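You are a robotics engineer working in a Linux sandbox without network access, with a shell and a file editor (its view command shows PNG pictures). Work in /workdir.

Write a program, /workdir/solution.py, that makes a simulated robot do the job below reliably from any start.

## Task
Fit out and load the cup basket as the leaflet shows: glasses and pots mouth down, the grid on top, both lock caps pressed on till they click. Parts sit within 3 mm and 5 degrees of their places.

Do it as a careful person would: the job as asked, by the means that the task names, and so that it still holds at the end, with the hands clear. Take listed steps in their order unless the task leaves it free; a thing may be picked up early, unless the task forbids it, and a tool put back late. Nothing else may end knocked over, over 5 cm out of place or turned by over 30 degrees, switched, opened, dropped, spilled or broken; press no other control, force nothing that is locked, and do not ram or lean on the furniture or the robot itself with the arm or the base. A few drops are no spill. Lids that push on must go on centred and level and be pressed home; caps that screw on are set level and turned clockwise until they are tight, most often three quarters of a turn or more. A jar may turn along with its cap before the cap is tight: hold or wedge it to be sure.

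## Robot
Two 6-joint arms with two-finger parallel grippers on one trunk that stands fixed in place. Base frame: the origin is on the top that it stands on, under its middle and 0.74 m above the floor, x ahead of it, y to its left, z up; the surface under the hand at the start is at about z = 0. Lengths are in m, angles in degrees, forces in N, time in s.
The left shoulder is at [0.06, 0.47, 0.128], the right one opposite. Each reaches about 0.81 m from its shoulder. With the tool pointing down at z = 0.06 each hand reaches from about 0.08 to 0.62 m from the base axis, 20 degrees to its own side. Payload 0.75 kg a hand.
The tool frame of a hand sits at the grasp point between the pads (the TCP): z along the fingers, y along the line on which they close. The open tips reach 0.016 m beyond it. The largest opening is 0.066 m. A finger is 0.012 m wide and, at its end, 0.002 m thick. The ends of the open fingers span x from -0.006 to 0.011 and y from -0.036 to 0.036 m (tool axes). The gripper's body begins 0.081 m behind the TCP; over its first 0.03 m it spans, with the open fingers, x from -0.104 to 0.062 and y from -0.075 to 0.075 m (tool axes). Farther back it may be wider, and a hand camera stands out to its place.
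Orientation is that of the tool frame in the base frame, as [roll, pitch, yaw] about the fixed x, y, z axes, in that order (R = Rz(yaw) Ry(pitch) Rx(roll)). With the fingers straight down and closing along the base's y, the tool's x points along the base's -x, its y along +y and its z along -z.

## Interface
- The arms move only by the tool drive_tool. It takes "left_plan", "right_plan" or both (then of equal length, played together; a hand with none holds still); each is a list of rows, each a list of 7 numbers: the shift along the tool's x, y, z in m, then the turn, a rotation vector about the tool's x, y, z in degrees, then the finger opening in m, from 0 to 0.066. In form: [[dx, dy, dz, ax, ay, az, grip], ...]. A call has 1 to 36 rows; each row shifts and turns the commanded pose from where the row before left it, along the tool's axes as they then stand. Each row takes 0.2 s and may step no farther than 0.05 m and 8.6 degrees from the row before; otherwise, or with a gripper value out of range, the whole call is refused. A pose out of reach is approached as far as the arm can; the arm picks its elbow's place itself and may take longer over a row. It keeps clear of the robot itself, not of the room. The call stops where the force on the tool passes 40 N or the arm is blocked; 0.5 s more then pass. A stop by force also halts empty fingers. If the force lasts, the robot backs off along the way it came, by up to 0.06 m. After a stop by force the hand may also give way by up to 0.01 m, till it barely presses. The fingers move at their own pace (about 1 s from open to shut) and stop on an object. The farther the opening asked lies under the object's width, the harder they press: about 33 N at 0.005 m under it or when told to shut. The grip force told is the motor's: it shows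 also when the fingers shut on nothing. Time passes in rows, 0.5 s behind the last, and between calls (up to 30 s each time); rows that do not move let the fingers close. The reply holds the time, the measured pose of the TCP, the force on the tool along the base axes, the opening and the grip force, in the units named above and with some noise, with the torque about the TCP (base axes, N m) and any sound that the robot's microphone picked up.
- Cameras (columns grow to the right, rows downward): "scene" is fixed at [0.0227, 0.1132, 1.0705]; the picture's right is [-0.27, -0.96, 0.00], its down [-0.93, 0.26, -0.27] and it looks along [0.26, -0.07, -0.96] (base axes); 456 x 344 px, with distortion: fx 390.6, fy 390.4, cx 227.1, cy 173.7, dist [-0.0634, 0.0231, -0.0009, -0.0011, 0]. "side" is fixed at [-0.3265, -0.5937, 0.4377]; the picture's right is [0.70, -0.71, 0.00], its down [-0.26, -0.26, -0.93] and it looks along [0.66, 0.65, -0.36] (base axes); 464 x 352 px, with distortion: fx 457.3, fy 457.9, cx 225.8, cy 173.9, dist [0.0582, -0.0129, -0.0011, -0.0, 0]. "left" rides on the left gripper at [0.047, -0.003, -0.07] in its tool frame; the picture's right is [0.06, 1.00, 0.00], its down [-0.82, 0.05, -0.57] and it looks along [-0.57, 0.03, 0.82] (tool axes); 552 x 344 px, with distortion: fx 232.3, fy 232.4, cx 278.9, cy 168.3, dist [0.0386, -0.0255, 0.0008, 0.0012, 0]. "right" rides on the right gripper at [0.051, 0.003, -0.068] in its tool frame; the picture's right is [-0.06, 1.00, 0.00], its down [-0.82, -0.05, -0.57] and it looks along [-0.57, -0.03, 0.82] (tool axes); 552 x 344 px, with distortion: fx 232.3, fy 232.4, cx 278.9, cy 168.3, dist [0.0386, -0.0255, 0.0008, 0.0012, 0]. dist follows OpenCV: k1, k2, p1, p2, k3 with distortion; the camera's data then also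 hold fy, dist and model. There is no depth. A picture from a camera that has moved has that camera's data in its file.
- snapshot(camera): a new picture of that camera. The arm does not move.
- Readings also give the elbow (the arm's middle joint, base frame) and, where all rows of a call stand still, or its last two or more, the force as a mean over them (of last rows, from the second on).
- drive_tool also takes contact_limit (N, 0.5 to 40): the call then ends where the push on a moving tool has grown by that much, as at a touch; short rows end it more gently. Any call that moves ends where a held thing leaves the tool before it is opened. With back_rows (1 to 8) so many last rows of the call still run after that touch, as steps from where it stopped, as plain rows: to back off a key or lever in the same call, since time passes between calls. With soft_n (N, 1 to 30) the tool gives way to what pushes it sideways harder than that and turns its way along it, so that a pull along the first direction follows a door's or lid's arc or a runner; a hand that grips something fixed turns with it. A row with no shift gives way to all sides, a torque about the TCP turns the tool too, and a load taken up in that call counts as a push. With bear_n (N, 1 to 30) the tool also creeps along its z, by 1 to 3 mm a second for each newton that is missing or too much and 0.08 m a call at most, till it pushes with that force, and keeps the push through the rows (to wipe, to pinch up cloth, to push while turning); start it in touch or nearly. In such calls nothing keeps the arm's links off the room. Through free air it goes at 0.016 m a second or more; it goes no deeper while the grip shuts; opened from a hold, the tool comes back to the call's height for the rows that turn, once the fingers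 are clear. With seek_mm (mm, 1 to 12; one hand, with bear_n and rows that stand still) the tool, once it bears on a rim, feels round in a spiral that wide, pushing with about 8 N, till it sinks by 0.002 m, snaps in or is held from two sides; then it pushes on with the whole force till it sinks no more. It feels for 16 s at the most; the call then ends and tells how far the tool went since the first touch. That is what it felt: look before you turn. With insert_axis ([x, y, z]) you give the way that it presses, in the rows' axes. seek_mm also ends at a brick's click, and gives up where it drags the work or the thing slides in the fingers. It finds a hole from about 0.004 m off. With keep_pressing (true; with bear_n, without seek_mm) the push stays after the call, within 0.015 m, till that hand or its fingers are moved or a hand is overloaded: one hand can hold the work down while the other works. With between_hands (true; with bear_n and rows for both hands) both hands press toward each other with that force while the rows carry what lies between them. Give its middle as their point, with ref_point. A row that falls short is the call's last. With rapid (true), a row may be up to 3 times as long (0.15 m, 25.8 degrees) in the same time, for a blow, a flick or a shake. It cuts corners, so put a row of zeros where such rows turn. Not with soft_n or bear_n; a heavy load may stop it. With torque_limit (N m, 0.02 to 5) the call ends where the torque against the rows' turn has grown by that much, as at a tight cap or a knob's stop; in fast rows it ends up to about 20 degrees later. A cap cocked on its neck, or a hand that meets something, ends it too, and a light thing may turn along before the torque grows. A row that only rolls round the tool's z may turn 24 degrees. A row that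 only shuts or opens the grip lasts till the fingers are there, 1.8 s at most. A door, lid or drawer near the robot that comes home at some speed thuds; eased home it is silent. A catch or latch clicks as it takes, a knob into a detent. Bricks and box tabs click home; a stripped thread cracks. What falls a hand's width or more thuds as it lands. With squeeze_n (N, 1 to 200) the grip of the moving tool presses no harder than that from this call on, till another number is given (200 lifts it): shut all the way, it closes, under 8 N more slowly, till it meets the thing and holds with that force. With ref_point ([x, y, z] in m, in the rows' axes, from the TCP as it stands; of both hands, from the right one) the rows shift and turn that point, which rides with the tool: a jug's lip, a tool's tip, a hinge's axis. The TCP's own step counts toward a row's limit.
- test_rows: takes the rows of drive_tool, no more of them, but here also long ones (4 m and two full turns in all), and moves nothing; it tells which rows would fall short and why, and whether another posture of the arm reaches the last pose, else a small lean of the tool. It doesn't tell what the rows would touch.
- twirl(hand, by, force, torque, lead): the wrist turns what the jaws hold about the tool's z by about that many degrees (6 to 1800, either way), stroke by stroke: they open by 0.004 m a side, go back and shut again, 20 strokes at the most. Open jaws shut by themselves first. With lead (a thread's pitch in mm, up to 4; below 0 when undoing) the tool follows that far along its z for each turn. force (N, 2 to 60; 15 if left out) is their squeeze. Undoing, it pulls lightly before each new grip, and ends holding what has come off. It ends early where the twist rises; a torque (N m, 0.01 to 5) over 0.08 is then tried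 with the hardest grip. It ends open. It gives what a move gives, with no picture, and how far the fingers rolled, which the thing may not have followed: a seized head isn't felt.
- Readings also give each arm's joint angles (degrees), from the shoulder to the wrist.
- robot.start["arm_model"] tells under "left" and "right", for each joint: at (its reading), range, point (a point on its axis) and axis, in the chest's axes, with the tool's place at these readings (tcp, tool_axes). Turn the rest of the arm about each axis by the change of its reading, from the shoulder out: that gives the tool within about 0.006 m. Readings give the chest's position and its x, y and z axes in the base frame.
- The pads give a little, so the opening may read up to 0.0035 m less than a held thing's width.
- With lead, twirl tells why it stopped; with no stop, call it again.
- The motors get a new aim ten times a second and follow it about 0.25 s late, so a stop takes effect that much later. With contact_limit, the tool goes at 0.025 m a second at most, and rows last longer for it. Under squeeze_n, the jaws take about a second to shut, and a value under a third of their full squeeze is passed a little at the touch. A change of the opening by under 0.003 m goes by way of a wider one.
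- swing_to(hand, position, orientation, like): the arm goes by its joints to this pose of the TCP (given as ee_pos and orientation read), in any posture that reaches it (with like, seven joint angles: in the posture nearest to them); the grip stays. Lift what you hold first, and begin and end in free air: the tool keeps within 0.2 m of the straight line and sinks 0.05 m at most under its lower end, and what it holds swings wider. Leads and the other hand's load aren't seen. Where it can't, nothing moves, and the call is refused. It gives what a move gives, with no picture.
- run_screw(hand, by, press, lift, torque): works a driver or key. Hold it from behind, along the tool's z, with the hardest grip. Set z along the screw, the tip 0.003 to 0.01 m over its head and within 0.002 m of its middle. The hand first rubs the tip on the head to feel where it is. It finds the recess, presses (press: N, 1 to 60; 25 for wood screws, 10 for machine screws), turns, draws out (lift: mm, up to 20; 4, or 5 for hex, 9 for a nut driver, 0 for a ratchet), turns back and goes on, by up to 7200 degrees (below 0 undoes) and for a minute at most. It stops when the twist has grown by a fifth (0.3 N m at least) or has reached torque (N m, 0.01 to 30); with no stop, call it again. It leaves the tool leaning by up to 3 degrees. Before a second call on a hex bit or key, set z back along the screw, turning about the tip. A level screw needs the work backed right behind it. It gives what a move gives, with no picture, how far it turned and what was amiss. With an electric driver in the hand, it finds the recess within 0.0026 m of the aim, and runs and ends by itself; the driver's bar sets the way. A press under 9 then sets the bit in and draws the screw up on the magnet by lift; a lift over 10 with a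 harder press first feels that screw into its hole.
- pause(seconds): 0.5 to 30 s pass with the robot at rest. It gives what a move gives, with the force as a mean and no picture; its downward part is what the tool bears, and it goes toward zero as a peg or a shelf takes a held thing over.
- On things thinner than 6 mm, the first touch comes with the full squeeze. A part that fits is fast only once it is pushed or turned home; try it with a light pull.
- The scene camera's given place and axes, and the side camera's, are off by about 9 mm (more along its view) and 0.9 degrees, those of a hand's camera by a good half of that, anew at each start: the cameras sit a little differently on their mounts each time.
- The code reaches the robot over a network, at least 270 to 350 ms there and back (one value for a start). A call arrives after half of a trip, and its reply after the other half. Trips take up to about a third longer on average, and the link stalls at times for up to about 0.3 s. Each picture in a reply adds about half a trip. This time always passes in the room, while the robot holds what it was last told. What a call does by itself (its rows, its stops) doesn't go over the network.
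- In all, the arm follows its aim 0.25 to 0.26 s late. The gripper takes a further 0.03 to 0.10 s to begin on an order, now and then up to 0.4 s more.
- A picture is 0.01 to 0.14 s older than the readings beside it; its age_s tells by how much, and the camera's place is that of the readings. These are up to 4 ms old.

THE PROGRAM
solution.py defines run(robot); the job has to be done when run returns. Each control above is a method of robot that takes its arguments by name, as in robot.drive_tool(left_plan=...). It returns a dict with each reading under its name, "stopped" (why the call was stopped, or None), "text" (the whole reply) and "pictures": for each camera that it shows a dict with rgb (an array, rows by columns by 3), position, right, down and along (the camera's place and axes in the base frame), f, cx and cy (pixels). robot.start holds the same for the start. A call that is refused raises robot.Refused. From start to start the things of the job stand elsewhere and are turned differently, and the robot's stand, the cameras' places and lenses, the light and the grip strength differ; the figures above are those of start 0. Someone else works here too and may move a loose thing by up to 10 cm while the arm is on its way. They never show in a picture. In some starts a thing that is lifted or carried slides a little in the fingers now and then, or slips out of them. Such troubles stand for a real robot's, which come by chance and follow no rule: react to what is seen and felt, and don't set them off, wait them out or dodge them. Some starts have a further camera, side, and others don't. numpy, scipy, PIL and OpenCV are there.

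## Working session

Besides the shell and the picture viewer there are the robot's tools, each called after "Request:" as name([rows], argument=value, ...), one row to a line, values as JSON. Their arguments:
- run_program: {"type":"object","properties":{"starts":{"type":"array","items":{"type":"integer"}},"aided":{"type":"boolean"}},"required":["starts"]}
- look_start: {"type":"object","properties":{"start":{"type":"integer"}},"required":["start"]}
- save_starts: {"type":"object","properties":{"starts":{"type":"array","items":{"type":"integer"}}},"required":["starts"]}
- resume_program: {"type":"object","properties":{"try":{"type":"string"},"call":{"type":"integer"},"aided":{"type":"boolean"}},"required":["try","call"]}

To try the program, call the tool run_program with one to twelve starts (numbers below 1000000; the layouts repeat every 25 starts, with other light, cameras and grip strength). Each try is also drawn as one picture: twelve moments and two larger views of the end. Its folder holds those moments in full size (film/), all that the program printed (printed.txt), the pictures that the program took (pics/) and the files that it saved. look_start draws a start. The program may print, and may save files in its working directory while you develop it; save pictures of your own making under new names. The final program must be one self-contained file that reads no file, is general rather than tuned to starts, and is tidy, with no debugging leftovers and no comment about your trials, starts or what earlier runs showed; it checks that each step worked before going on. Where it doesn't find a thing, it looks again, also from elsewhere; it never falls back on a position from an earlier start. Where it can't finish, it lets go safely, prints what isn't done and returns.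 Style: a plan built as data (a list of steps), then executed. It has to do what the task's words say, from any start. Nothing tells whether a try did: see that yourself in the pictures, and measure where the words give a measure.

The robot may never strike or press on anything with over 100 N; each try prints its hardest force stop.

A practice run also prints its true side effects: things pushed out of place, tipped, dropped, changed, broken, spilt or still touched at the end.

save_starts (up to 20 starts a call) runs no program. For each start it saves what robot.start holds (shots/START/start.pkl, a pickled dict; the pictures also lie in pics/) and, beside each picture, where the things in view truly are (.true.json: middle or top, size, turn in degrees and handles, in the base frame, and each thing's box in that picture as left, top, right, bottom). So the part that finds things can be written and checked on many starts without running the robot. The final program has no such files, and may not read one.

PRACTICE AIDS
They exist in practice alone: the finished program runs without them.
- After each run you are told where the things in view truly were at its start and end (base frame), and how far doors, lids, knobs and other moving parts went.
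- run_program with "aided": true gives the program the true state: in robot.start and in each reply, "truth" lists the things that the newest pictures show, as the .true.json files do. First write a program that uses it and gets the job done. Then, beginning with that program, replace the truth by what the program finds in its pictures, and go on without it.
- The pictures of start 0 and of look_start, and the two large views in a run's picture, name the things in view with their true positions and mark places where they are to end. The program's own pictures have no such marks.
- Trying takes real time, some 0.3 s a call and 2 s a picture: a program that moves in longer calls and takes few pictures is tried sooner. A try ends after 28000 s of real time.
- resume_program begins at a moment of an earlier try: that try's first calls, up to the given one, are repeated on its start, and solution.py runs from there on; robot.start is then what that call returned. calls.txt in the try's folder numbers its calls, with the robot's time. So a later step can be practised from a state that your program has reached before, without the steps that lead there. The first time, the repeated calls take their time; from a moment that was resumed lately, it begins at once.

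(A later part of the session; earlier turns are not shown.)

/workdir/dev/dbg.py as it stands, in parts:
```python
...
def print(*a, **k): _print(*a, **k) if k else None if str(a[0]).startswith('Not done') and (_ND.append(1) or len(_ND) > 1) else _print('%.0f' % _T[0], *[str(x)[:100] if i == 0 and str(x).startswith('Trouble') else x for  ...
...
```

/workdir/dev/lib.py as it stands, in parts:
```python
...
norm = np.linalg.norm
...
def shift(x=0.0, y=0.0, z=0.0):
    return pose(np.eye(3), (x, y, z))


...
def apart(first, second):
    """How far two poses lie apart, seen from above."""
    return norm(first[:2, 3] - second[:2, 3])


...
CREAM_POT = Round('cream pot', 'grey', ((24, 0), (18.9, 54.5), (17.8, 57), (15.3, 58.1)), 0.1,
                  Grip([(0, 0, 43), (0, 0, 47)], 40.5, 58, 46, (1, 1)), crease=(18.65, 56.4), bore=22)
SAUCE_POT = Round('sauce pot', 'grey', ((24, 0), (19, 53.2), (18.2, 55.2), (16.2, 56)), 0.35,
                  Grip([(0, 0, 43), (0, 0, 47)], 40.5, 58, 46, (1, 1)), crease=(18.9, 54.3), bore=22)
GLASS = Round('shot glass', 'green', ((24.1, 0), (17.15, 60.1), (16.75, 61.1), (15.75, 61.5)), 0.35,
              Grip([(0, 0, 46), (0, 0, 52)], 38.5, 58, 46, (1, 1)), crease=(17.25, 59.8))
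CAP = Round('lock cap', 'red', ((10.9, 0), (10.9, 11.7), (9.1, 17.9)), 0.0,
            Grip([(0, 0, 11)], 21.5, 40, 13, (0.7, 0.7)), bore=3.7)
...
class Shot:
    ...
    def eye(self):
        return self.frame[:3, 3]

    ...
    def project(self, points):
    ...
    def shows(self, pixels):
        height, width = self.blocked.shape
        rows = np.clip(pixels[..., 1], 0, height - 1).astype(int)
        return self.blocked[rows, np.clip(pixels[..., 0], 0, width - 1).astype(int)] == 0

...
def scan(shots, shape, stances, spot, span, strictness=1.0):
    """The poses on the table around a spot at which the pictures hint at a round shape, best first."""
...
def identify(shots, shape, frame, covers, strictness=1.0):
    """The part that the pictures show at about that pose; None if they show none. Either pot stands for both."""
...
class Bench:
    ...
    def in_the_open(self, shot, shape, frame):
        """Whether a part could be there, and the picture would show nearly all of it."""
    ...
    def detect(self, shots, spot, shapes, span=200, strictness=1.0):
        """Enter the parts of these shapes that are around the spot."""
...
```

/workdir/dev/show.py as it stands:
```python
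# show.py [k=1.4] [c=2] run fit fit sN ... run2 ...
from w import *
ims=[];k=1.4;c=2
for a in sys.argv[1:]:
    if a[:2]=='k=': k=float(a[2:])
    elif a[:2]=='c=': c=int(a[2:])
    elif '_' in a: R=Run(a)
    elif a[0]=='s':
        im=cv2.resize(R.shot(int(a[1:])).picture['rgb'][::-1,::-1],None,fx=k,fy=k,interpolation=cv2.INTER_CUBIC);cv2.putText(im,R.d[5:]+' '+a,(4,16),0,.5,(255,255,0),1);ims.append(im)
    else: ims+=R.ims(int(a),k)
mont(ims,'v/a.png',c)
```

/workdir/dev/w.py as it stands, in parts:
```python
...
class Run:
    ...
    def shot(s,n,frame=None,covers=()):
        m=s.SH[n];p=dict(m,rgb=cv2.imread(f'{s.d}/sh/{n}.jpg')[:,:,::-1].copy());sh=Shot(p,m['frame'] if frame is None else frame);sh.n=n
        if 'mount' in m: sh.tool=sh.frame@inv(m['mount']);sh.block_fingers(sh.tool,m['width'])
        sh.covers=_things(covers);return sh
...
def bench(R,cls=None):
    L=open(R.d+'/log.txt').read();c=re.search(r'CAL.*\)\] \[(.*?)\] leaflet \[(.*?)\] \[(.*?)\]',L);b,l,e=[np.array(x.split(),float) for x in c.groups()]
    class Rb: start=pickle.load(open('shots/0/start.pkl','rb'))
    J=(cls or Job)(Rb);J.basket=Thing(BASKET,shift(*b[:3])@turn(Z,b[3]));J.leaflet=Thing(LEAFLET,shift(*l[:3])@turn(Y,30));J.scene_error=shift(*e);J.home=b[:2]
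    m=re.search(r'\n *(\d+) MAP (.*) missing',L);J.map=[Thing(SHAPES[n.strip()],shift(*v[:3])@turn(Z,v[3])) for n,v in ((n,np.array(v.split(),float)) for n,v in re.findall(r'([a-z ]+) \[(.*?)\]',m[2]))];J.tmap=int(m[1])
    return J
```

View /workdir/v/a.png

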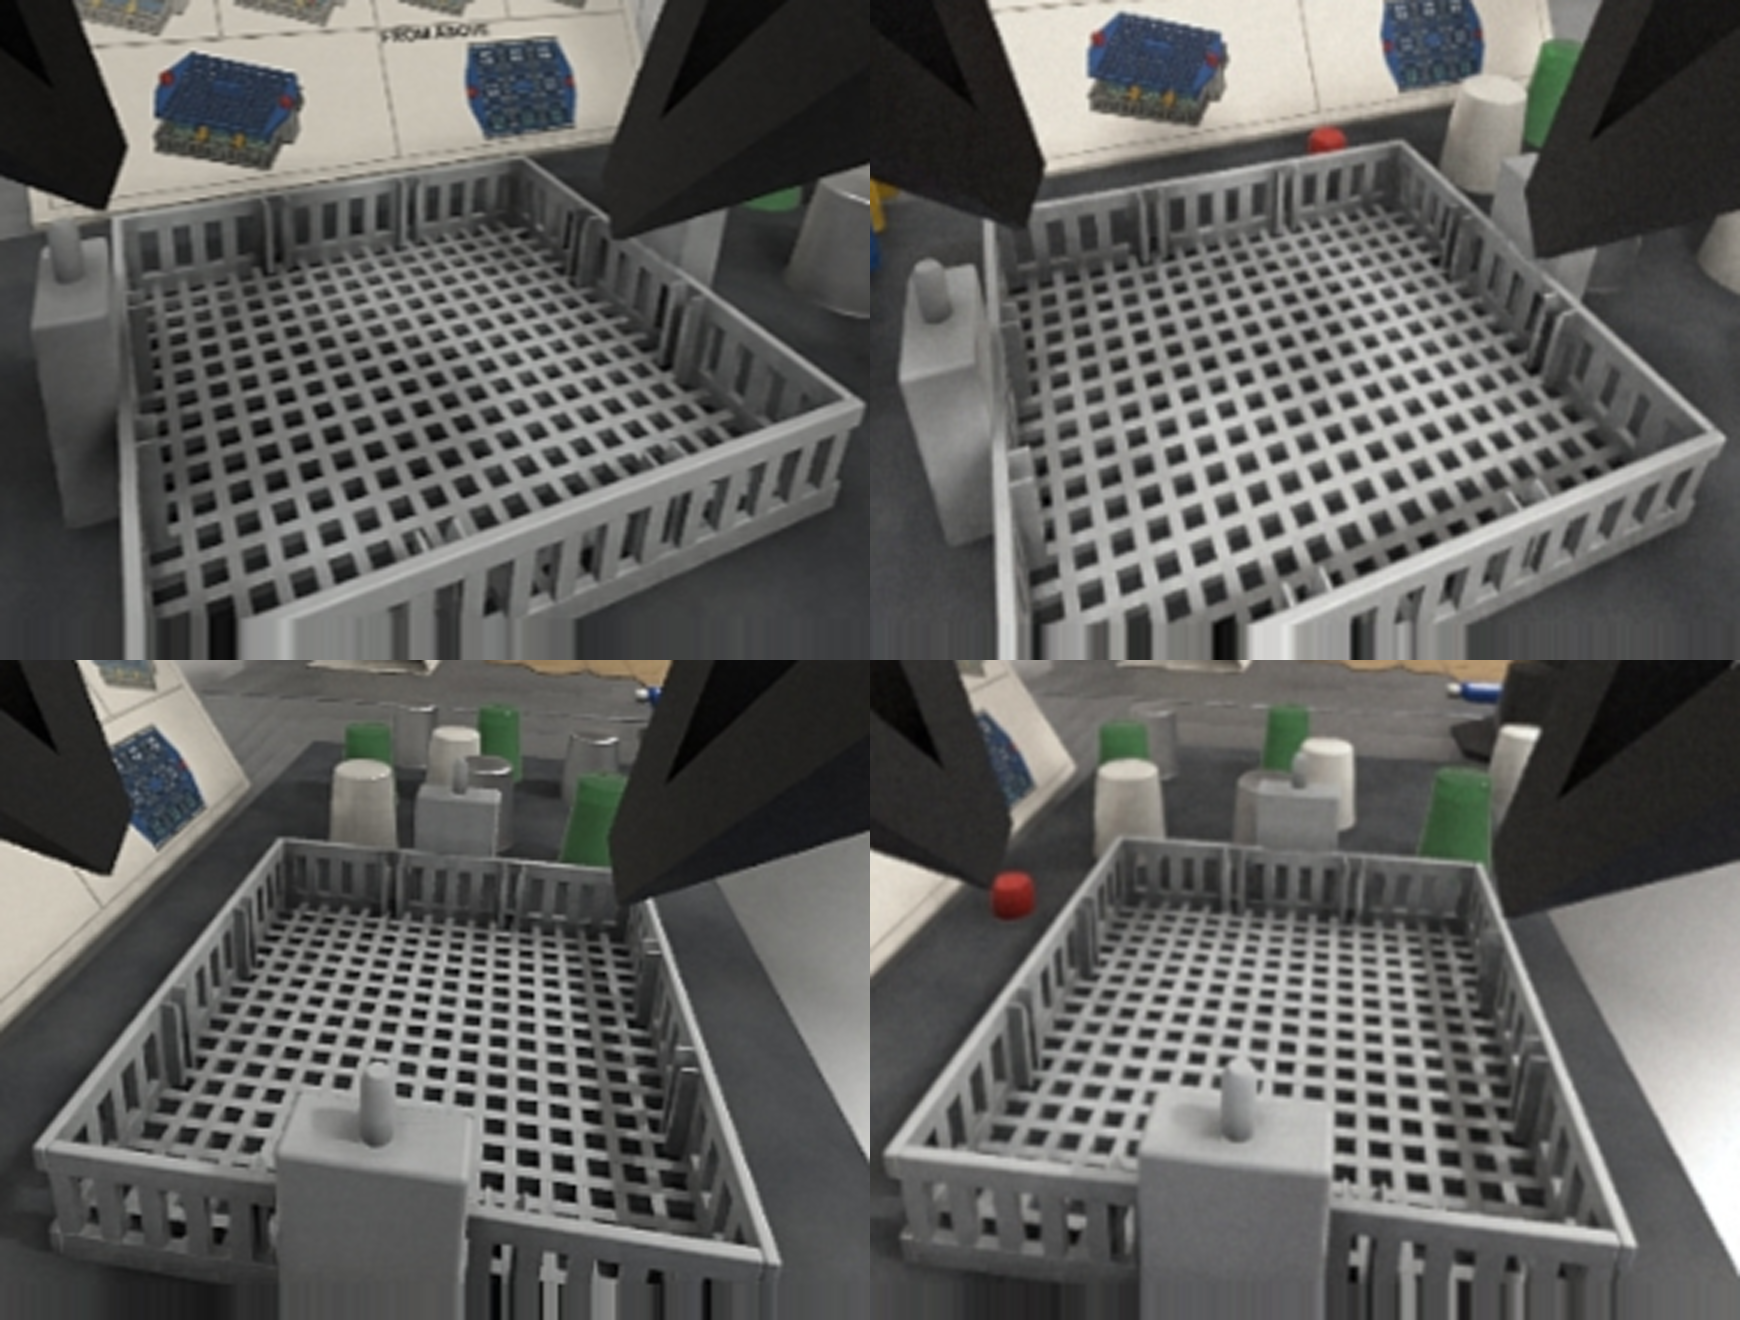

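```bash
cd /workdir; f(){ ./lg $1 $2 $3 150 | grep -v "found_near\|fit#.*grasp"; echo; }; f 037_start115 395 430; f 037_start117 715 750; f 037_start119 515 560; f 037_start137 975 1010
```

```text
 395    settle right [-0.9 -0.1 -0.5 -0.   1.5  3.1] F [0.2 0.  2.6]
 397    grip right 0 39.5 F [-0.5 -1.1  5.8]
 399    go right [388.2  77.1 130.6] [61. 36. 37. -8. 63. 18.]
 407    settle right [ 1.1  0.4  1.  -0.5  5.1 -3.2] F [ 0.  -0.1  1. ]
 415    settle right [ 0.3 -0.1  0.4 -0.6  2.5  0.8] F [ 0.8  0.2 -2.2]
 415   miss [ 0.3  0.2  3.9  1.2 -2.4  2.6] F [ 0.8  0.2 -2.2] pad [ 0.7  0.1 43.3] w 39.5
 418    settle right [ 0.8  0.   1.2  0.9  1.2 -1.8] F [ 0.6  1.3 -3.8]
 418   miss [-0.5  0.6  4.  -3.3 -1.1  1.4] F [ 0.6  1.3 -3.8] pad [ 0.8  0.1 43.2] w 39.5
 423    grip right 47.5 47.6 F [-1.6 -2.8 -0.4]
 426    grip right 66.0 66.1 F [ 3.3  5.  -0.1]
 426     fit#268 check basket[99] 36/42 cream pot[99] 58/61 cream pot[100] 34/36 [-0.1  0.6 -0.2  2.2  2.2  0.7 -0.8 -1.4  0.2 -4.3  2.5  0. ]
 426     fit#269 check basket[99] 39/45 cream pot[99] 59/61 cream pot[100] 35/36 [-0.1  0.6 -0.2  2.2  2.2  0.7  0.7  0.   0.2 -4.8  2.9  0. ]
 426     presence cream pot 0.81
 426   CHECK cream pot [-0.7 -2.   0.2 -6.5  0.3 -0.7] False
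 426 TROUBLE a cream pot does not sit right
 429    go right [ 279.8 -428.4  227.8] [ 10. 104. 104.   0.  91.  10.]

 717    go right [305.4 -38.2 133. ] [ 60.  50.  55.   0.  85. 104.]
 726    settle right [ 0.6  0.4 -0.5  0.8  2.2  1.1] F [1.4 0.7 0.9]
 731    settle right [-0.1 -0.3  0.9  0.4  0.4  3.6] F [0.8 2.3 0.2]
 731   miss [ 0.2  0.   3.8 -0.5  5.7 -4.3] F [0.8 2.3 0.2] pad [-0.4 -0.  46.9] w 36.3
 736    grip right 44.3 44.2 F [0.3 1.7 0.8]
 740    grip right 66.0 66.0 F [ 0.8  1.2 -3.1]
 740     fit#438 check basket[172] 155/171 shot glass[172] 83/95 shot glass[173] 37/60 [-0.3  0.1  0.2 -1.  -2.7  0.9 -0.8  0.9  2.   2.  -3.5 -0.1]
 740     fit#439 check basket[172] 160/177 shot glass[172] 86/96 shot glass[173] 38/60 [-0.3  0.1  0.3 -0.4 -2.4  1.2 -0.8 -0.6  1.9  1.9 -3.4 -0.1]
 740     presence shot glass 0.73
 740   CHECK shot glass [-0.6  0.7  1.5  2.9 -0.8 -1.1] True
 740 STEP grid (0, 0, 73.5, 0) cpu 50
 740    go right [323.7 -51.9 210.1] [58. 65. 66.  0. 70. -1.]
 746    go left [348.8 137.9 194.1] [-42.  77.  87. -19.  59.  44.]
 747     fit#443 check basket[174] 185/207 cream pot[174] 71/74 cream pot[175] 67/68 [-0.5  0.1  0.6  0.  -1.5 -1.6 -0.5 -0.7  0.7 -6.9  0.2 -0. ]
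 747     fit#444 check basket[174] 185/207 cream pot[174] 71/74 cream pot[175] 67/68 [-0.5  0.1  0.6  0.  -1.5 -1.6 -0.5 -0.7  0.7 -6.9  0.2 -0. ]
 747     presence cream pot 0.84
 747   CHECK cream pot [-0.  -0.9  0.2 -6.9  1.7  1.6] True
 747     fit#445 check basket[174] 183/205 cream pot[174] 63/69 cream pot[175] 67/69 [-0.  -0.   0.   0.4 -0.  -0.1 -1.2  0.5  0.1 -3.4  2.5  0. ]
 747     fit#446 check basket[174] 182/203 cream pot[174] 64/69 cream pot[175] 67/69 [-0.  -0.   0.   0.5 -0.1 -0.2  0.2 -1.   0.1 -3.   3.8  0. ]
 747     presence cream pot 0.81
 747   CHECK cream pot [-1.2  0.5  0.1 -3.7  2.6  0.2] True
 747     fit#447 check basket[174] 183/205 cream pot[174] 64/67 cream pot[175] 81/83 [-0.  -0.  -0.   0.5  0.  -0.2  0.1  0.6  0.1  2.4  1.3  0. ]
 747     fit#448 check basket[174] 183/205 cream pot[174] 64/67 cream pot[175] 81/83 [-0.  -0.  -0.   0.5  0.  -0.2  0.1  0.6  0.1  2.4  1.3  0. ]
 747     presence cream pot 0.81
 747   CHECK cream pot [0.1 0.6 0.1 1.9 1.3 0.2] True
 747     fit#449 check basket[174] 185/208 sauce pot[174] 62/69 sauce pot[175] 63/69 [  0.    0.    0.   -1.9  -0.1  -0.4   0.1  -1.    0.5 -22.4  16.
 747     fit#450 check basket[174] 185/207 sauce pot[174] 61/69 sauce pot[175] 63/69 [  0.    0.    0.   -2.   -0.2  -0.5  -1.3  -0.9   0.4 -21.4  14.
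 747     presence sauce pot 0.77
 747   CHECK sauce pot [  0.1  -1.    0.4 -20.5  16.2   0.4] True
 747     fit#451 check basket[174] 184/207 sauce pot[174] 66/73 sauce pot[175] 64/73 [  0.   -0.   -0.    0.9   0.1   0.6  -1.1  -0.8   0.5 -14.9   8.
 747     fit#452 check basket[174] 183/205 sauce pot[174] 67/73 sauce pot[175] 63/73 [ -0.   -0.    0.    1.    0.2   0.6   0.3  -0.8   0.6 -15.   10.
 747     presence sauce pot 0.70
 747   CHECK sauce pot [ -1.1  -0.8   0.6 -15.8   8.7  -0.6] True
 747     fit#453 check basket[174] 185/206 sauce pot[174] 66/70 sauce pot[175] 77/78 [ -0.    0.    0.    1.2  -0.1   0.   -0.4  -0.1   0.4 -19.9  -1.
 747     fit#454 check basket[174] 185/206 sauce pot[174] 66/70 sauce pot[175] 77/78 [ -0.    0.    0.    1.2  -0.1   0.   -0.4  -0.1   0.4 -19.9  -1.
 747     presence sauce pot 0.75
 747   CHECK sauce pot [ -0.3  -0.1   0.4 -21.2  -0.9  -0. ] True
 747     fit#455 check basket[174] 184/206 shot glass[174] 33/56 shot glass[175] 35/36 [-0.1 -0.   0.1  0.1  0.5  0.5  0.8  0.4 -2.6  9.5 18.9  0.1]
 747     fit#456 check basket[174] 184/206 shot glass[174] 33/56 shot glass[175] 35/36 [-0.1 -0.   0.1  0.1  0.5  0.5  0.8  0.4 -2.6  9.5 18.9  0.1]
 747     presence shot glass 0.72
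 747   CHECK shot glass [ 0.9  0.5 -2.7  9.4 18.4 -0.4] False
 747     fit#457 check basket[174] 183/204 shot glass[174] 42/79 shot glass[175] 67/89 [ 0.1  0.  -0.1  0.1 -0.7 -0.4 -0.1  1.2  0.6  7.1  0.8  0. ]
 747     fit#458 check basket[174] 183/204 shot glass[174] 44/79 shot glass[175] 70/89 [ 0.1  0.  -0.1  0.2 -0.7 -0.4  1.3 -0.3  0.5  6.9 -0.6  0. ]
 747     presence shot glass 0.70
 747   CHECK shot glass [-0.2  1.2  0.7  7.   1.4  0.5] True
 747     fit#459 check basket[174] 183/206 shot glass[174] 35/46 shot glass[175] 24/24 [ -0.   -0.    0.    0.6  -0.1  -0.2  -1.2   0.2   1.6 -11.7  1
 747     fit#460 check basket[174] 183/206 shot glass[174] 36/46 shot glass[175] 24/24 [ -0.   -0.    0.    0.5  -0.2  -0.2   0.1  -1.3   1.6 -10.7  1
 747     presence shot glass 0.77
 747   CHECK shot glass [ -1.1   0.2   1.6 -12.3  14.2   0.3] True
 747 TROUBLE a shot glass does not sit right
 747    go right [ 280.2 -430.1  228. ] [ 10. 104. 104.   0.  91.  10.]

 516    grip right 47.699999999999996 47.7 F [ 1.6  1.4 -0.5]
 520    grip right 66.0 65.7 F [-5.  -5.4 -2.2]
 520     fit#321 check basket[113] 136/147 cream pot[113] 76/82 cream pot[114] 50/51 [-0.4  0.1 -0.2  0.3 -2.9 -1.4 -1.4  0.6 -0.  -1.5 -4.4  0. ]
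 520     fit#322 check basket[113] 137/148 cream pot[113] 77/82 cream pot[114] 50/51 [-0.4  0.1 -0.2  0.3 -2.9 -1.4  0.1  0.6 -0.  -1.5 -4.4  0. ]
 520     presence cream pot 0.80
 520   CHECK cream pot [-1.1  0.4  0.1 -1.8 -1.5  1.4] True
 520 STEP cream pot (68, 64, 5.0, 0) cpu 39
 520    go right [ 279.8 -434.4  227.9] [ 10. 104. 104.   0.  91.  10.]
 526    go left [338.1 103.9 218. ] [-53.  76.  82.  -0.  58.   1.]
 528   pick right cream pot [ 349.3 -263.7    1.1  105.     0.4] lean 20 at [ 0.  0. 47.] cost 16.2
 528    go right [ 335.7 -309.2  171.6] [ 19.  86. 101.  20.  75. -91.]
 532     presence cream pot 0.85
 535    settle right [ 0.8 -0.4 -2.   2.8  1.9 -1. ] F [0.3 0.  1.5]
 535     presence cream pot 0.84
 536    settle right [ 0.5 -0.7  0.3  1.4  0.3  0.1] F [2.4 1.  0.6]
 547 TROUBLE something is in the way of the right hand
 553    grip right 66.0 65.7 F [ 1.   0.2 -1.8]
 553    go right [ 279.8 -434.4  227.9] [ 10. 104. 104.   0.  91.  10.]
 557    go left [357.8  77.  277.1] [-53.  56.  37.  -0.  97.   1.]
 559    go right [ 329.7 -279.9  283.7] [ 36.  80.  69.  -0. 105.  -0.]

 980    settle right [ 0.4  0.8  0.1 -1.3  1.2 -2.5] F [ 3.4  4.2 -0.8]
 988    settle right [-0.3 -0.   0.3 -0.8 -1.9  1.8] F [1.4 2.2 0.9]
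 988   miss [ 0.7 -0.   4.1  1.3  2.1 -3.3] F [1.4 2.2 0.9] pad [ 0.1  0.1 46.1] w 37.0
 993    grip right 45.0 44.8 F [-0.1 -0.5 -0.5]
 997    grip right 66.0 65.8 F [ 1.8  2.1 -1.3]
 997     fit#481 check basket[194] 157/183 shot glass[194] 84/91 shot glass[195] 40/68 [ 0.7 -0.3 -0.3 -5.1 -0.8  0.7  0.7  0.6  1.3 -5.7 -2.2  0.3]
 997     fit#482 check basket[194] 162/192 shot glass[194] 84/91 shot glass[195] 39/68 [ 0.6 -0.2 -0.2 -4.6 -0.2  0.8 -0.8 -0.9  1.3 -5.5 -2.4  0.3]
 997     presence shot glass 0.76
 997   CHECK shot glass [ 0.   0.7  1.2 -0.5 -1.4 -0.3] True
 997 STEP grid (0, 0, 73.5, 0) cpu 64
 997    go right [300.1 -92.9 215.9] [58. 74. 77.  0. 68. -0.]
1003    go left [287.6  98.6 203.3] [-59.  80.  90.  -0.  54.   0.]
1005     fit#486 check basket[196] 172/179 cream pot[196] 67/71 cream pot[197] 68/68 [-0.5  0.6  0.1  1.1  1.1  1.9 -2.3 -0.2  0.4 -4.8  3.1 -0. ]
1005     fit#487 check basket[196] 172/179 cream pot[196] 67/71 cream pot[197] 68/68 [-0.5  0.6  0.1  1.1  1.1  1.8 -0.8 -0.2  0.4 -5.   3.6 -0. ]
1005     presence cream pot 0.84
1005   CHECK cream pot [-1.7 -0.7  0.2 -5.9  2.1 -1.9] True
1005     fit#488 check basket[196] 173/183 cream pot[196] 66/67 cream pot[197] 68/70 [ 0.   0.  -0.   0.4  0.1  0.1 -0.3  0.4  0.3 -1.2 -1.4 -0. ]
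1005     fit#489 check basket[196] 173/183 cream pot[196] 66/67 cream pot[197] 68/70 [ 0.   0.  -0.   0.4  0.1  0.1 -0.3  0.4  0.3 -1.2 -1.4 -0. ]
1005     presence cream pot 0.83
1005   CHECK cream pot [-0.3  0.4  0.2 -1.6 -1.5 -0.1] True
1005     fit#490 check basket[196] 171/181 cream pot[196] 65/65 cream pot[197] 78/82 [-0.  -0.  -0.1 -0.3  0.3 -0.3 -0.3 -0.2  0.1 -8.1 -3.5  0. ]
1005     fit#491 check basket[196] 171/181 cream pot[196] 65/65 cream pot[197] 78/82 [-0.  -0.  -0.1 -0.3  0.3 -0.3 -0.3 -0.2  0.1 -8.1 -3.5  0. ]
1005     presence cream pot 0.83
1005   CHECK cream pot [-0.3 -0.2  0.2 -7.7 -3.8  0.3] True
1005     fit#492 check basket[196] 172/181 sauce pot[196] 61/69 sauce pot[197] 65/69 [ -0.    0.    0.1  -0.6  -0.1  -0.2  -0.8  -0.9   0.6 -20.5   0.
1005     fit#493 check basket[196] 172/181 sauce pot[196] 61/69 sauce pot[197] 65/69 [ -0.    0.    0.1  -0.6  -0.1  -0.2  -0.8  -0.9   0.6 -20.5   0.
1005     presence sauce pot 0.77
1005   CHECK sauce pot [ -0.7  -1.    0.5 -19.8   1.    0.2] True
1005     fit#494 check basket[196] 171/182 sauce pot[196] 61/65 sauce pot[197] 69/75 [  0.    0.   -0.    1.1  -0.    0.6  -0.6  -0.3   0.6 -15.3   0.
1005     fit#495 check basket[196] 172/182 sauce pot[196] 61/65 sauce pot[197] 69/75 [  0.   -0.   -0.    1.    0.    0.7   0.9  -0.3   0.6 -15.3   1.
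1005     presence sauce pot 0.74
1005   CHECK sauce pot [ -0.6  -0.3   0.6 -16.4   0.9  -0.6] True
1005     fit#496 check basket[196] 171/182 sauce pot[196] 64/66 sauce pot[197] 69/77 [  0.   -0.   -0.    0.4   0.   -0.1  -0.2  -0.7   0.5 -19.6  -9.
1005     fit#497 check basket[196] 172/182 sauce pot[196] 64/66 sauce pot[197] 68/77 [  0.   -0.   -0.    0.5   0.   -0.1   1.2  -0.6   0.5 -18.5  -8.
1005     presence sauce pot 0.76
1005   CHECK sauce pot [ -0.2  -0.6   0.5 -20.   -9.9   0. ] True
1005     fit#498 check basket[196] 171/180 shot glass[196] 20/23 shot glass[197] 36/61 [-0.1 -0.   0.1 -3.2  0.1 -1.7  0.3  0.3 -2.4 -6.9 22.1 -0. ]
1005     fit#499 check basket[196] 171/180 shot glass[196] 20/23 shot glass[197] 36/61 [-0.1 -0.   0.1 -3.2  0.1 -1.7  0.3  0.3 -2.4 -6.9 22.1 -0. ]
1005     presence shot glass 0.74
1005   CHECK shot glass [ 0.5  0.2 -2.7 -3.7 22.   1.7] False
1005     fit#500 check basket[196] 168/178 shot glass[196] 64/83 shot glass[197] 67/89 [ 0.1  0.  -0.1  1.7 -0.4  1.3 -0.2  1.   0.4  8.4 -0.6 -0. ]
1005     fit#501 check basket[196] 170/181 shot glass[196] 64/83 shot glass[197] 67/89 [ 0.1  0.  -0.1  1.8 -0.4  1.4 -0.1 -0.5  0.4  8.5 -0.7 -0. ]
1005     presence shot glass 0.73
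1005   CHECK shot glass [-0.4  1.   0.6  6.7 -0.2 -1.3] True
1005     fit#502 check basket[196] 169/179 shot glass[196] 38/57 shot glass[197] 22/22 [ 0.   0.  -0.   1.3  0.2  0.6 -0.5  2.   0.7 16.4  5.1  0. ]
1005     fit#503 check basket[196] 172/181 shot glass[196] 37/57 shot glass[197] 22/22 [ 0.   0.  -0.   1.2  0.2  0.5 -0.5  0.5  0.7 16.1  4.9  0. ]
1005     presence shot glass 0.76
1005   CHECK shot glass [-0.5  1.9  0.8 15.1  4.9 -0.6] True
1005 TROUBLE a shot glass does not sit right
1005    go right [ 280.1 -432.3  227.9] [ 10. 104. 104.   0.  91.  10.]
```

```bash
cd /workdir && grep "MAP\|TROUBLE\|STEP\|SLIDE\|RELAY\|pick" runs/037_start136/log.txt | cut -c1-900 | head -50;  ./lg 037_start118 830 900 150 | grep -v "fit#.*grasp"
```

```text
 243 MAP grid [115. 237.   2. 179.] 1.00; cream pot [ 423. -312.    2.   -0.] 0.93; cross divider [535. 253.   5.  74.] 0.90; cream pot [ 506. -233.    1.    0.] 0.87; cross divider [506. 261.   5.  74.] 0.87; long divider [476. 270.   9.  74.] 0.87; lock cap [220.  23.   0.   0.] 0.83; lock cap [127. -72.  -0.   0.] 0.79; long divider [447. 278.   8.  74.] 0.77; shot glass [ 270. -230.    3.    0.] 0.77; sauce pot [ 272. -324.    1.   -0.] 0.55; shot glass [ 504. -324.    1.   -0.] 0.54; sauce pot [ 523. -419.   -1.    0.] 0.48; shot glass [ 369. -392.    2.   -0.] 0.46; sauce pot [ 360. -239.    2.    0.] 0.44 missing ['cream pot']
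 243 STEP long divider (0, 32, 5.0, 0) cpu 24
 247   pick left long divider [ 447.4  277.7    8.2 -105.8    0.1] lean 28 at [ 0.  0. 34.] cost 21.3
 294 STEP long divider (0, -32, 5.0, 0) cpu 25
 303   pick left long divider [ 475.9  269.7    8.8 -105.8    0. ] lean 20 at [ 0.  0. 34.] cost 14.7
 348 STEP cross divider (34, 0, 5.0, 90) cpu 27
 348 SLIDE [-20.6  61.5]
 355   pick right basket [387.9 -57.1   2.  -93.4   0. ] lean 10 at [113.   0.  58.] cost 6.0
 391 STEP cross divider (34, 0, 5.0, 90) cpu 28
 399   pick left cross divider [ 506.   261.     5.4 -105.7    0.4] lean 20 at [ 0.  0. 34.] cost 32.2
 447 STEP cross divider (-34, 0, 5.0, 90) cpu 29
 455   pick left cross divider [ 535.1  252.8    5.2 -105.8    0.5] lean 0 at [ 0.  0. 34.] cost 12.0
 501 STEP cream pot (-68, 64, 5.0, 0) cpu 30
 501 SLIDE [ 14.8 -56.6]
 506   pick left basket [372.5   1.    2.   85.3   0. ] lean 10 at [113.   0.  58.] cost 5.9
 540   pick right cream pot [ 505.8 -232.8    1.2   60.     0.4] lean 20 at [ 0.  0. 43.] cost 19.5
 582 STEP cream pot (0, 64, 5.0, 0) cpu 33
 590   pick right cream pot [ 423.2 -312.5    2.    30.     0.2] lean 10 at [ 0.  0. 43.] cost 13.7
 625 STEP cream pot (68, 64, 5.0, 0) cpu 35
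 625 TROUBLE no cream pot is found
 696 TROUBLE a cream pot is not made out in its place
 714 MAP grid [115. 237.   2. 179.] 1.00; lock cap [220.  23.   0.   0.] 0.83; lock cap [129. -68.  -2.  -0.] 0.75; shot glass [ 272. -230.    0.    0.] 0.61; sauce pot [ 270. -323.   -0.   -0.] 0.55; shot glass [ 504. -324.    1.   -0.] 0.54; sauce pot [ 363. -239.   -0.   -0.] 0.48; sauce pot [ 523. -419.   -1.    0.] 0.48; cream pot [ 177. -269.   -2.    0.] 0.40; shot glass [ 369. -393.    2.   -0.] 0.34 missing []
 714 STEP cream pot (68, 64, 5.0, 0) cpu 58
 725   pick right cream pot [ 176.7 -269.    -1.8   60.     0.3] lean 0 at [ 0.  0. 43.] cost 12.8
 768 STEP sauce pot (-68, 0, 5.0, 0) cpu 59
 777   pick right sauce pot [ 270.3 -323.5   -0.3   60.     0.4] lean 20 at [ 0.  0. 43.] cost 13.5
 794 TROUBLE the right arm stopped: stopped in row 9 (right hand): the held thing left the tool; the commanded pose is now the measured one
 880 STEP sauce pot (-68, 0, 5.0, 0) cpu 99
 897   pick right sauce pot [ 255.3 -345.9    1.3   30.     0.6] lean 20 at [ 0.  0. 43.] cost 13.3
 944 STEP sauce pot (0, 0, 5.0, 0) cpu 103
 953   pick right sauce pot [ 523.3 -418.6   -0.8  -60.     0.5] lean 10 at [ 0.  0. 47.] cost 20.1
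 995 STEP sauce pot (68, 0, 5.0, 0) cpu 106
 995   pick right sauce pot [ 360.6 -237.9    1.    75.     0.2] lean 10 at [ 0.  0. 43.] cost 15.6
1036 STEP shot glass (-68, -64, 5.0, 0) cpu 108
1047   pick right shot glass [ 269.9 -229.5    2.2   45.     0.5] lean 10 at [ 0.  0. 46.] cost 9.4
1083 STEP shot glass (0, -64, 5.0, 0) cpu 112
1094   pick right shot glass [ 368.1 -391.8    1.    15.     0.4] lean 10 at [ 0.  0. 46.] cost 9.9
1128 STEP shot glass (68, -64, 5.0, 0) cpu 115
1136   pick right shot glass [ 505.3 -326.3   -0.5   60.     0.5] lean 0 at [ 0.  0. 46.] cost 10.7
1182 STEP grid (0, 0, 73.5, 0) cpu 117
1203   pick left grid [114.8 237.2   2.   -1.    0.5] lean 20 at [ 0.  0. 17.] cost 11.4
1248 STEP lock cap (-113.0, 0, 79.5, 0) cpu 120
1256   pick left lock cap [128.7 -68.4  -2.5 -45.    0.1] lean 0 at [ 0.  0. 11.] cost 14.5
1308 STEP lock cap (113.0, 0, 79.5, 0) cpu 122
1315   pick right lock cap [220.   22.5   0.5  90.    0.1] lean 0 at [ 0.  0. 11.] cost 14.4
1324 TROUBLE the lock cap is not where it was
1343 STEP lock cap (113.0, 0, 79.5, 0) cpu 130
1354   pick right lock cap [ 252.3  -38.6    1.8 -180.     0.1] lean 20 at [ 0.  0. 11.] cost 17.3
 832     fit#482 look_from basket[192] 186/209 [-0.   0.   0.4  7.4  3.3 -1.1]
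 832   pick left grid [208.3 296.1   2.9  -4.2   0.7] lean 0 at [ 0.  0. 17.] cost 6.5
 832    go left [211.6 319.6 150.1] [-46. 104. 119.   1.  76. -42.]
 837     presence grid 0.89
 840    settle left [-2.4 -0.5  0.5  2.2 -6.4  3.3] F [ 1.  -0.6  1.6]
 840     presence grid 0.88
 842    settle left [-0.2 -0.5  1.1 -0.3  0.4  2.4] F [ 0.5 -1.9 -2.9]
 846    settle left [-0.4 -0.1 -0.9  0.4 -2.5  3.2] F [-0.2 -0.4  2.3]
 848    grip left 0 13.2 F [0.  0.9 1.3]
 852    go left [304.1 -13.5 182.6] [-64.  33.  16.   1. 107.  26.]
 857     fit#490 found_near basket[197] 0/0 grid[197] 155/159 [   0.     0.     0.     0.     0.     0.    -0.4   -0.    -0.7  -27.8 -155.1    1.1]
 857     fit#491 found_near basket[197] 0/0 grid[197] 154/159 [  0.    0.    0.    0.    0.    0.   -0.5  -0.    0.9 -27.7   5.1   3.3]
 857    go left [304.2 -15.5 146.7] [-65.  21.   0.   6. 118.  27.]
 860     fit#492 found_near basket[198] 0/0 grid[198] 154/159 [0.  0.  0.  0.  0.  0.  0.1 0.  0.  0.3 0.2 0.1]
 860     fit#493 found_near basket[198] 0/0 grid[198] 154/159 [0.  0.  0.  0.  0.  0.  0.1 0.  0.  0.3 0.2 0.1]
 860 TROUBLE the place of the grid is out of reach
 860    go left [329.9 432.9 228. ] [-8. 95. 96.  0. 89. -8.]
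 865    go right [265.  -95.5 268.6] [61. 72. 63.  0. 88. -1.]
 868 STEP grid (0, 0, 73.5, 0) cpu 49
 868    go right [ 241.7 -141.4  191. ] [ 61.  95. 110.   1.  40.  -1.]
 870    go left [307.   -4.7 182.4] [ -61.   45.   39.   -6.   90. -151.]
 874     fit#500 found_near basket[201] 0/0 grid[201] 161/166 [ 0.   0.   0.   0.   0.   0.  -0.3  0.1 -8.6 32.5  1.5 -1.8]
 874     fit#501 found_near basket[201] 0/0 grid[201] 161/166 [  0.    0.    0.    0.    0.    0.   -0.2   0.1  -1.1  32.6 -18.4  -1.5]
 874    go left [306.5  -4.4 154.9] [ -61.   47.   46.   -4.   83. -151.]
 877     fit#502 found_near basket[202] 0/0 grid[202] 158/166 [ 0.   0.   0.   0.   0.   0.   0.   0.1 -0.  -1.6  0.1 -0.4]
 877     fit#503 found_near basket[202] 0/0 grid[202] 158/166 [ 0.   0.   0.   0.   0.   0.   0.   0.1 -0.  -1.6  0.1 -0.4]
 880    settle left [ 0.2  0.1 -0.4 -2.2 -1.1 -0.2] F [-3.5  6.3 -3.8]
 880     fit#504 found_near basket[203] 0/0 grid[203] 160/166 [ 0.   0.   0.   0.   0.   0.  -0.   0.   0.   0.2  0.   0. ]
 880     fit#505 found_near basket[203] 0/0 grid[203] 160/166 [ 0.   0.   0.   0.   0.   0.  -0.   0.   0.   0.2  0.   0. ]
 880   miss [-0.   0.5 23.6  1.6 -0.9  1.6] F [-3.5  6.3 -3.8] pad [ 1. -0. 27.] w 13.2
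 883     fit#506 found_near basket[204] 0/0 grid[204] 161/164 [ 0.   0.   0.   0.   0.   0.   0.   0.  -0.  -0.  -0.3  0.2]
 883     fit#507 found_near basket[204] 0/0 grid[204] 161/164 [ 0.   0.   0.   0.   0.   0.   0.   0.  -0.  -0.  -0.3  0.2]
 883   miss [ 0.2  1.4 11.1  2.7 -2.4  2.1] F [-0.9  0.9 -0.4] pad [ 1. -0. 27.] w 13.2
 888    grip left 21.2 21.3 F [ 1.7 -3.6  0.6]
 892    grip left 66.0 65.8 F [ 0.2  0.3 -2.3]
 892     fit#508 check basket[205] 0/0 grid[205] 296/296 [ 0.   0.   0.   0.   0.   0.  -0.5 -2.2  0.3 -0.5  6.3  1.2]
 892     fit#509 check basket[205] 0/0 grid[205] 296/296 [ 0.   0.   0.   0.   0.   0.  -0.5 -0.7  0.3 -0.4  6.3  1.2]
 892     presence grid 0.88
 892   CHECK grid [-0.5 -2.2  0.3 -0.5  6.3  1.2] True
 892 STEP lock cap (-113.0, 0, 79.5, 0) cpu 50
 892    go left [279.9 432.9 228. ] [-10. 104. 104.   0.  91. -10.]
 898    go right [ 250.1 -121.7  240. ] [61. 88. 91.  0. 60. -1.]
 899   pick left lock cap [299.1 154.1  -0.1 -90.    0.1] lean 10 at [ 0.  0. 11.] cost 15.9
 899    go left [324.1 173.9 139.5] [-45.  74.  90.  -8.  66.  48.]
```

```bash
cd /workdir && awk '$1+0>=535 && $1+0<=575' runs/037_start119/log.txt | grep -v "track_mesh\|sight_basket" | cut -c1-170; grep MAP runs/037_start119/log.txt | cut -c1-900; cat > dev/q3.py <<'E'
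from w import *
R=Run('037_start136');J=bench(R)
P=np.array([177,-269,30.])
ims=[]
for n,m in enumerate(R.SH[:75]):
    if 'mount' not in m and n>8: continue
    sh=R.shot(n);c=sh.project(P)
    if sh.shows(c) and norm(sh.eye-P)<450:
        t=identify([sh],SAUCE_POT,shift(177,-269,2),[J.basket],0.01)
        fr=list(itertools.islice(scan([sh],SAUCE_POT,[shift()],P[:2],0),1))
        t2=fr and identify([sh],SAUCE_POT,fr[0],[J.basket],0.01)
        print(n,m.get('arm'),sh.eye.round(),t and (t.shape.name,round(t.quality,2)),fr and fr[0][:2,3],t2 and (t2.shape.name,round(t2.quality,2)),J.in_the_open(sh,CREAM_POT,shift(177,-269,2)))
        ims.append(cv2.resize(cv2.getRectSubPix(sh.picture['rgb'],(150,120),tuple(map(float,c))),None,fx=2,fy=2,interpolation=cv2.INTER_CUBIC)[::-1,::-1])
ims+=[ims[0]*0]*(-len(ims)%4)
cv2.imwrite('v/a.png',np.vstack([np.hstack(ims[i:i+4]) for i in range(0,len(ims),4)])[:,:,::-1])
E
./py dev/q3.py
```

```text
 535      creep right [ 0.8 -0.4 -2.   2.8  1.9 -1. ] F [0.3 0.  1.5] trim [-0.  0.  0.  0.  0. -0.]
 535    settle right [ 0.8 -0.4 -2.   2.8  1.9 -1. ] F [0.3 0.  1.5]
 535     fit#324 grasp cream pot[115] 94/98 cream pot[116] 88/96 [-0.3  0.3  0.3 -3.2 -1.6 -0. ]
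 535     fit#325 grasp cream pot[116] 90/96 [ 0.   0.1 -0.1 -0.1 -0.1  0. ]
 535     presence cream pot 0.84
 536      creep right [ 0.5 -0.7  0.3  1.4  0.3  0.1] F [2.4 1.  0.6] trim [-0.  0.  0.  0.  0. -0.]
 536    settle right [ 0.5 -0.7  0.3  1.4  0.3  0.1] F [2.4 1.  0.6]
 539      creep right [-1.9 -3.3 -5.1 15.8 -2.  -8.3] F [-3.7 -2.8 13.2] trim [-0.  0.  0.  0.  0. -0.]
 540      creep right [-2.2 -3.2 -4.8 15.8 -3.7 -8.3] F [-4.9 -4.8 16.2] trim [ 0.3 -3.5  2.8  0.6 -0.4  0.8]
 541      creep right [-2.1 -3.1 -4.7 15.8 -3.8 -3.4] F [-2.8 -3.1 16.9] trim [ 0.6 -6.9  5.3  0.3 -0.4  2.2]
 542      creep right [-1.7 -3.1 -4.4 14.6 -3.6 -6.7] F [-4.3 -3.  19. ] trim [  0.9 -10.3   7.5  -0.1  -0.2   2. ]
 544      creep right [-1.7 -2.9 -4.2 14.  -3.6 -8.3] F [-2.  -2.1 18.9] trim [  1.5 -12.    9.8  -0.5  -0.2   3.4]
 545      creep right [-1.9 -2.6 -3.7 12.3 -5.3 -8.3] F [-4.1 -3.2 17.8] trim [  2.  -12.   11.8  -0.9  -0.1   5.4]
 546      creep right [-1.9 -2.4 -3.6 12.3 -3.6 -8.3] F [-1.7 -2.4 17.9] trim [  2.5 -12.   12.   -2.2  -0.2   8.1]
 547      creep right [ -0.9   4.3   5.7 -17.4   6.5  -3.5] F [-3.2  0.3  7.3] trim [  2.6 -12.   12.   -2.8  -0.1  10. ]
 547 TROUBLE something is in the way of the right hand
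 551      creep right [  2.5   2.2   7.2 -20.1   6.1  17.6] F [-0.6 -0.5 -3.5] trim [  2.6 -12.   12.   -2.8  -0.1  10. ]
 553    grip right 66.0 65.7 F [ 1.   0.2 -1.8]
 553    go right [ 279.8 -434.4  227.9] [ 10. 104. 104.   0.  91.  10.]
 557    go left [357.8  77.  277.1] [-53.  56.  37.  -0.  97.   1.]
 559    go right [ 329.7 -279.9  283.7] [ 36.  80.  69.  -0. 105.  -0.]
 562 STEP cream pot (68, 64, 5.0, 0) cpu 41
 562    go right [ 279.8 -434.4  227.9] [ 10. 104. 104.   0.  91.  10.]
 565    go left [339.3 102.2 218. ] [-53.  76.  81.  -0.  58.   1.]
 567   pick right cream pot [ 348.4 -264.     1.2    0.     0.3] lean 20 at [ 0.  0. 47.] cost 17.1
 567    go right [ 306.8 -238.   171.3] [ 53.  89. 103. -18.  65.  59.]
 569     fit#341 grasp cream pot[119] 95/97 [-0.7  0.7  0.9  3.6  2.1  0. ]
 569     presence cream pot 0.87
 572      creep right [-1.2 -1.  -0.2 -4.5  0.2  2.8] F [-0.9  0.8  1.6] trim [ 0. -0.  0. -0. -0.  0.]
 572    settle right [-1.2 -1.  -0.2 -4.5  0.2  2.8] F [-0.9  0.8  1.6]
 572     fit#342 grasp cream pot[119] 92/97 cream pot[120] 86/89 [ 0.1  0.3  0.8  0.4 -5.1 -0. ]
 572     fit#343 grasp cream pot[120] 87/89 [ 0.2  0.1 -0.1  0.  -0.2  0. ]
 572     presence cream pot 0.85
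 573      creep right [-0.4 -0.3  0.9 -3.2  0.6  1. ] F [ 1.4  0.1 -1.4] trim [ 0. -0.  0. -0. -0.  0.]
 573    settle right [-0.4 -0.3  0.9 -3.2  0.6  1. ] F [ 1.4  0.1 -1.4]
  92 MAP long divider [441. 273.   8. 105.] 1.00; grid [258. 277.   3. 100.] 1.00; cream pot [ 463. -179.    2.    0.] 0.88; cream pot [ 349. -264.    1.    0.] 0.88; long divider [470. 281.   8. 105.] 0.88; cross divider [529. 298.   7. 105.] 0.82; lock cap [236.  -9.   1.  -0.] 0.82; shot glass [ 188. -153.    0.    0.] 0.80; cream pot [ 294. -387.    2.   -0.] 0.78; cross divider [499. 290.   8. 105.] 0.77; shot glass [ 365. -347.    3.    0.] 0.69; sauce pot [ 368. -184.    2.   -0.] 0.62; lock cap [  78. -162.   -1.   -0.] 0.53; shot glass [ 493. -250.    1.   -0.] 0.47; sauce pot [ 442. -380.    3.    0.] 0.38; sauce pot [ 265. -235.    2.   -0.] 0.37 missing []
10 left [327.  39. 233.] None [] [] False
29 right [ 141. -326.  354.] ('cream pot', np.float64(0.38)) [ 177. -269.] ('cream pot', np.float64(0.38)) True
43 right [ 240. -373.  353.] ('cream pot', np.float64(0.56)) [ 177. -269.] ('cream pot', np.float64(0.56)) False
48 right [ 126. -393.  352.] ('cream pot', np.float64(0.28)) [ 165.98 -293.8 ] ('cream pot', np.float64(0.13)) True
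58 right [  60. -363.  358.] ('cream pot', np.float64(0.54)) [ 177. -269.] ('cream pot', np.float64(0.54)) False
66 left [420.  28. 165.] ('cream pot', np.float64(0.55)) [ 177.   -265.94] ('cream pot', np.float64(0.54)) True
68 left [422.  29. 139.] ('cream pot', np.float64(0.54)) [ 177. -263.] ('cream pot', np.float64(0.54)) True
70 left [422.  30. 129.] ('cream pot', np.float64(0.47)) [ 177.   -263.04] ('cream pot', np.float64(0.46)) True
```

View /workdir/v/a.png

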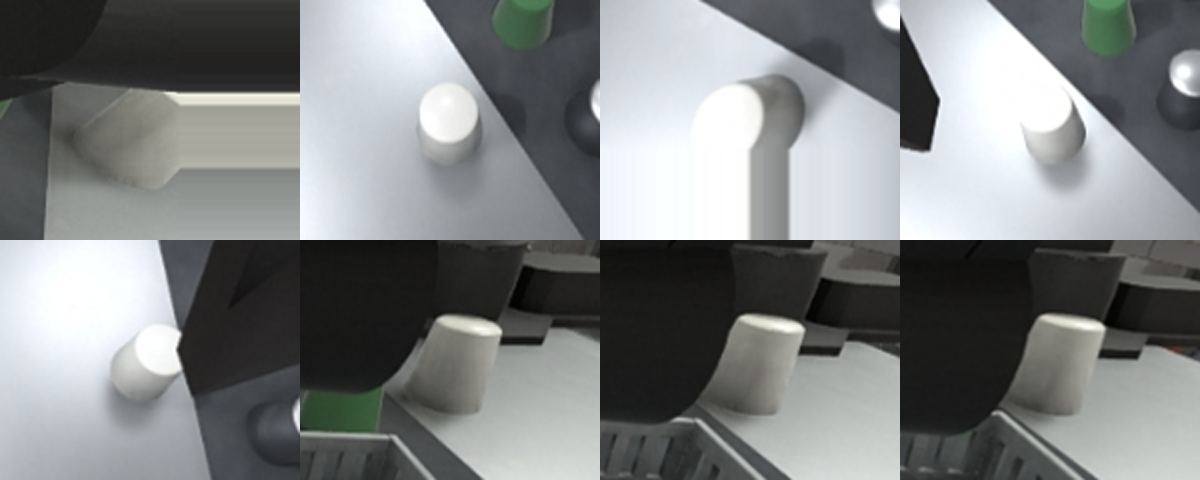

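```bash
cd /workdir && ./lg 037_start136 55 135 110 | head -30; cat > dev/q4.py <<'E'
from w import *
R=Run('037_start136');J=bench(R)
for n in range(25,65):
    m=R.SH[n]
    if 'mount' not in m or m['arm']!='right': continue
    sh=R.shot(n)
    J.loose=[]
    J.detect([sh],np.array([177,-269.]),[SAUCE_POT,GLASS,CAP],span=100)
    print(n,sh.eye.round(),[(t.shape.name,t.frame[:2,3].round(),round(t.quality,2)) for t in J.loose if apart(t.frame,shift(177,-269))<60])
E
./py dev/q4.py;  ./py dev/show.py k=1.3 c=2 037_start119 s115 s116 s118 s120
```

```text
  56    go right [ 309.  -153.5  150. ] [ 52.  88. 111.   0.  31.  -1.]
  59    go right [ 282.3 -187.7  231.1] [ 52.  96. 100.   0.  59.  -1.]
  61 CAL [array([  1.,   0.,   3., -11., -15., -43.]), array([ -4.,   2.,  -1.,  38., -11.,  17.])] [387.3 -55
  61    go left [280.  431.9 228.2] [-10. 104. 104.   0.  91. -10.]
  67    go right [ 280.  -431.7  228.2] [ 10. 104. 104.   0.  91.  10.]
  70    go left [108.1 260.8 266. ] [-77. 102.  95.   0. 102.   1.]
  75    go left [473.3 289.8 260.3] [-24.  61.  49.  -0.  99.   1.]
  81    go right [ 336.3 -396.4  287.9] [ 15.  88.  78.  -0. 105.  -0.]
  85    go right [ 160.  -294.   287.9] [ 61. 104.  92.  -0. 107.  -1.]
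  89    go left [-133.9  139.1  293.9] [-125.   78.   65.    8.   95.  -48.]
  96    go right [ 330.9 -256.6  287.9] [ 38.  77.  65.  -0. 107.  -0.]
 100    go left [263.4 491.6 266. ] [  5. 104.  97.   0. 103.   1.]
 107    go left [159.4 145.1 266. ] [-73.  78.  71.   0. 102.   1.]
 112    go left [409.  441.5 266. ] [ -5.  77.  69.   0. 102.   1.]
 116    go left [ 53.9 177.1 260.3] [-91.  93.  88.  -0.  92.   1.]
 122    go right [-104.8 -171.2  287.9] [119.  78.  66.  -0. 107.  -0.]
 128    go left [375.9 101.1 260.3] [-50.  51.  33.  -0. 105.   1.]
 133    go right [ 401.  -352.6  287.9] [ 19.  74.  61.  -0. 108.  -0.]
28 [ 299. -405.  353.] []
29 [ 141. -326.  354.] [('cream pot', array([ 177., -269.]), np.float64(0.38))]
31 [ 299. -278.  354.] []
36 [ -88. -204.  355.] []
38 [ 365. -365.  353.] []
39 [ 344. -223.  341.] []
43 [ 240. -373.  353.] []
44 [ 260. -205.  353.] []
48 [ 126. -393.  352.] []
49 [ 146. -215.  354.] []
53 [ 450. -367.  340.] []
54 [ 430. -234.  322.] []
58 [  60. -363.  358.] []
59 [  60. -263.  339.] []
```

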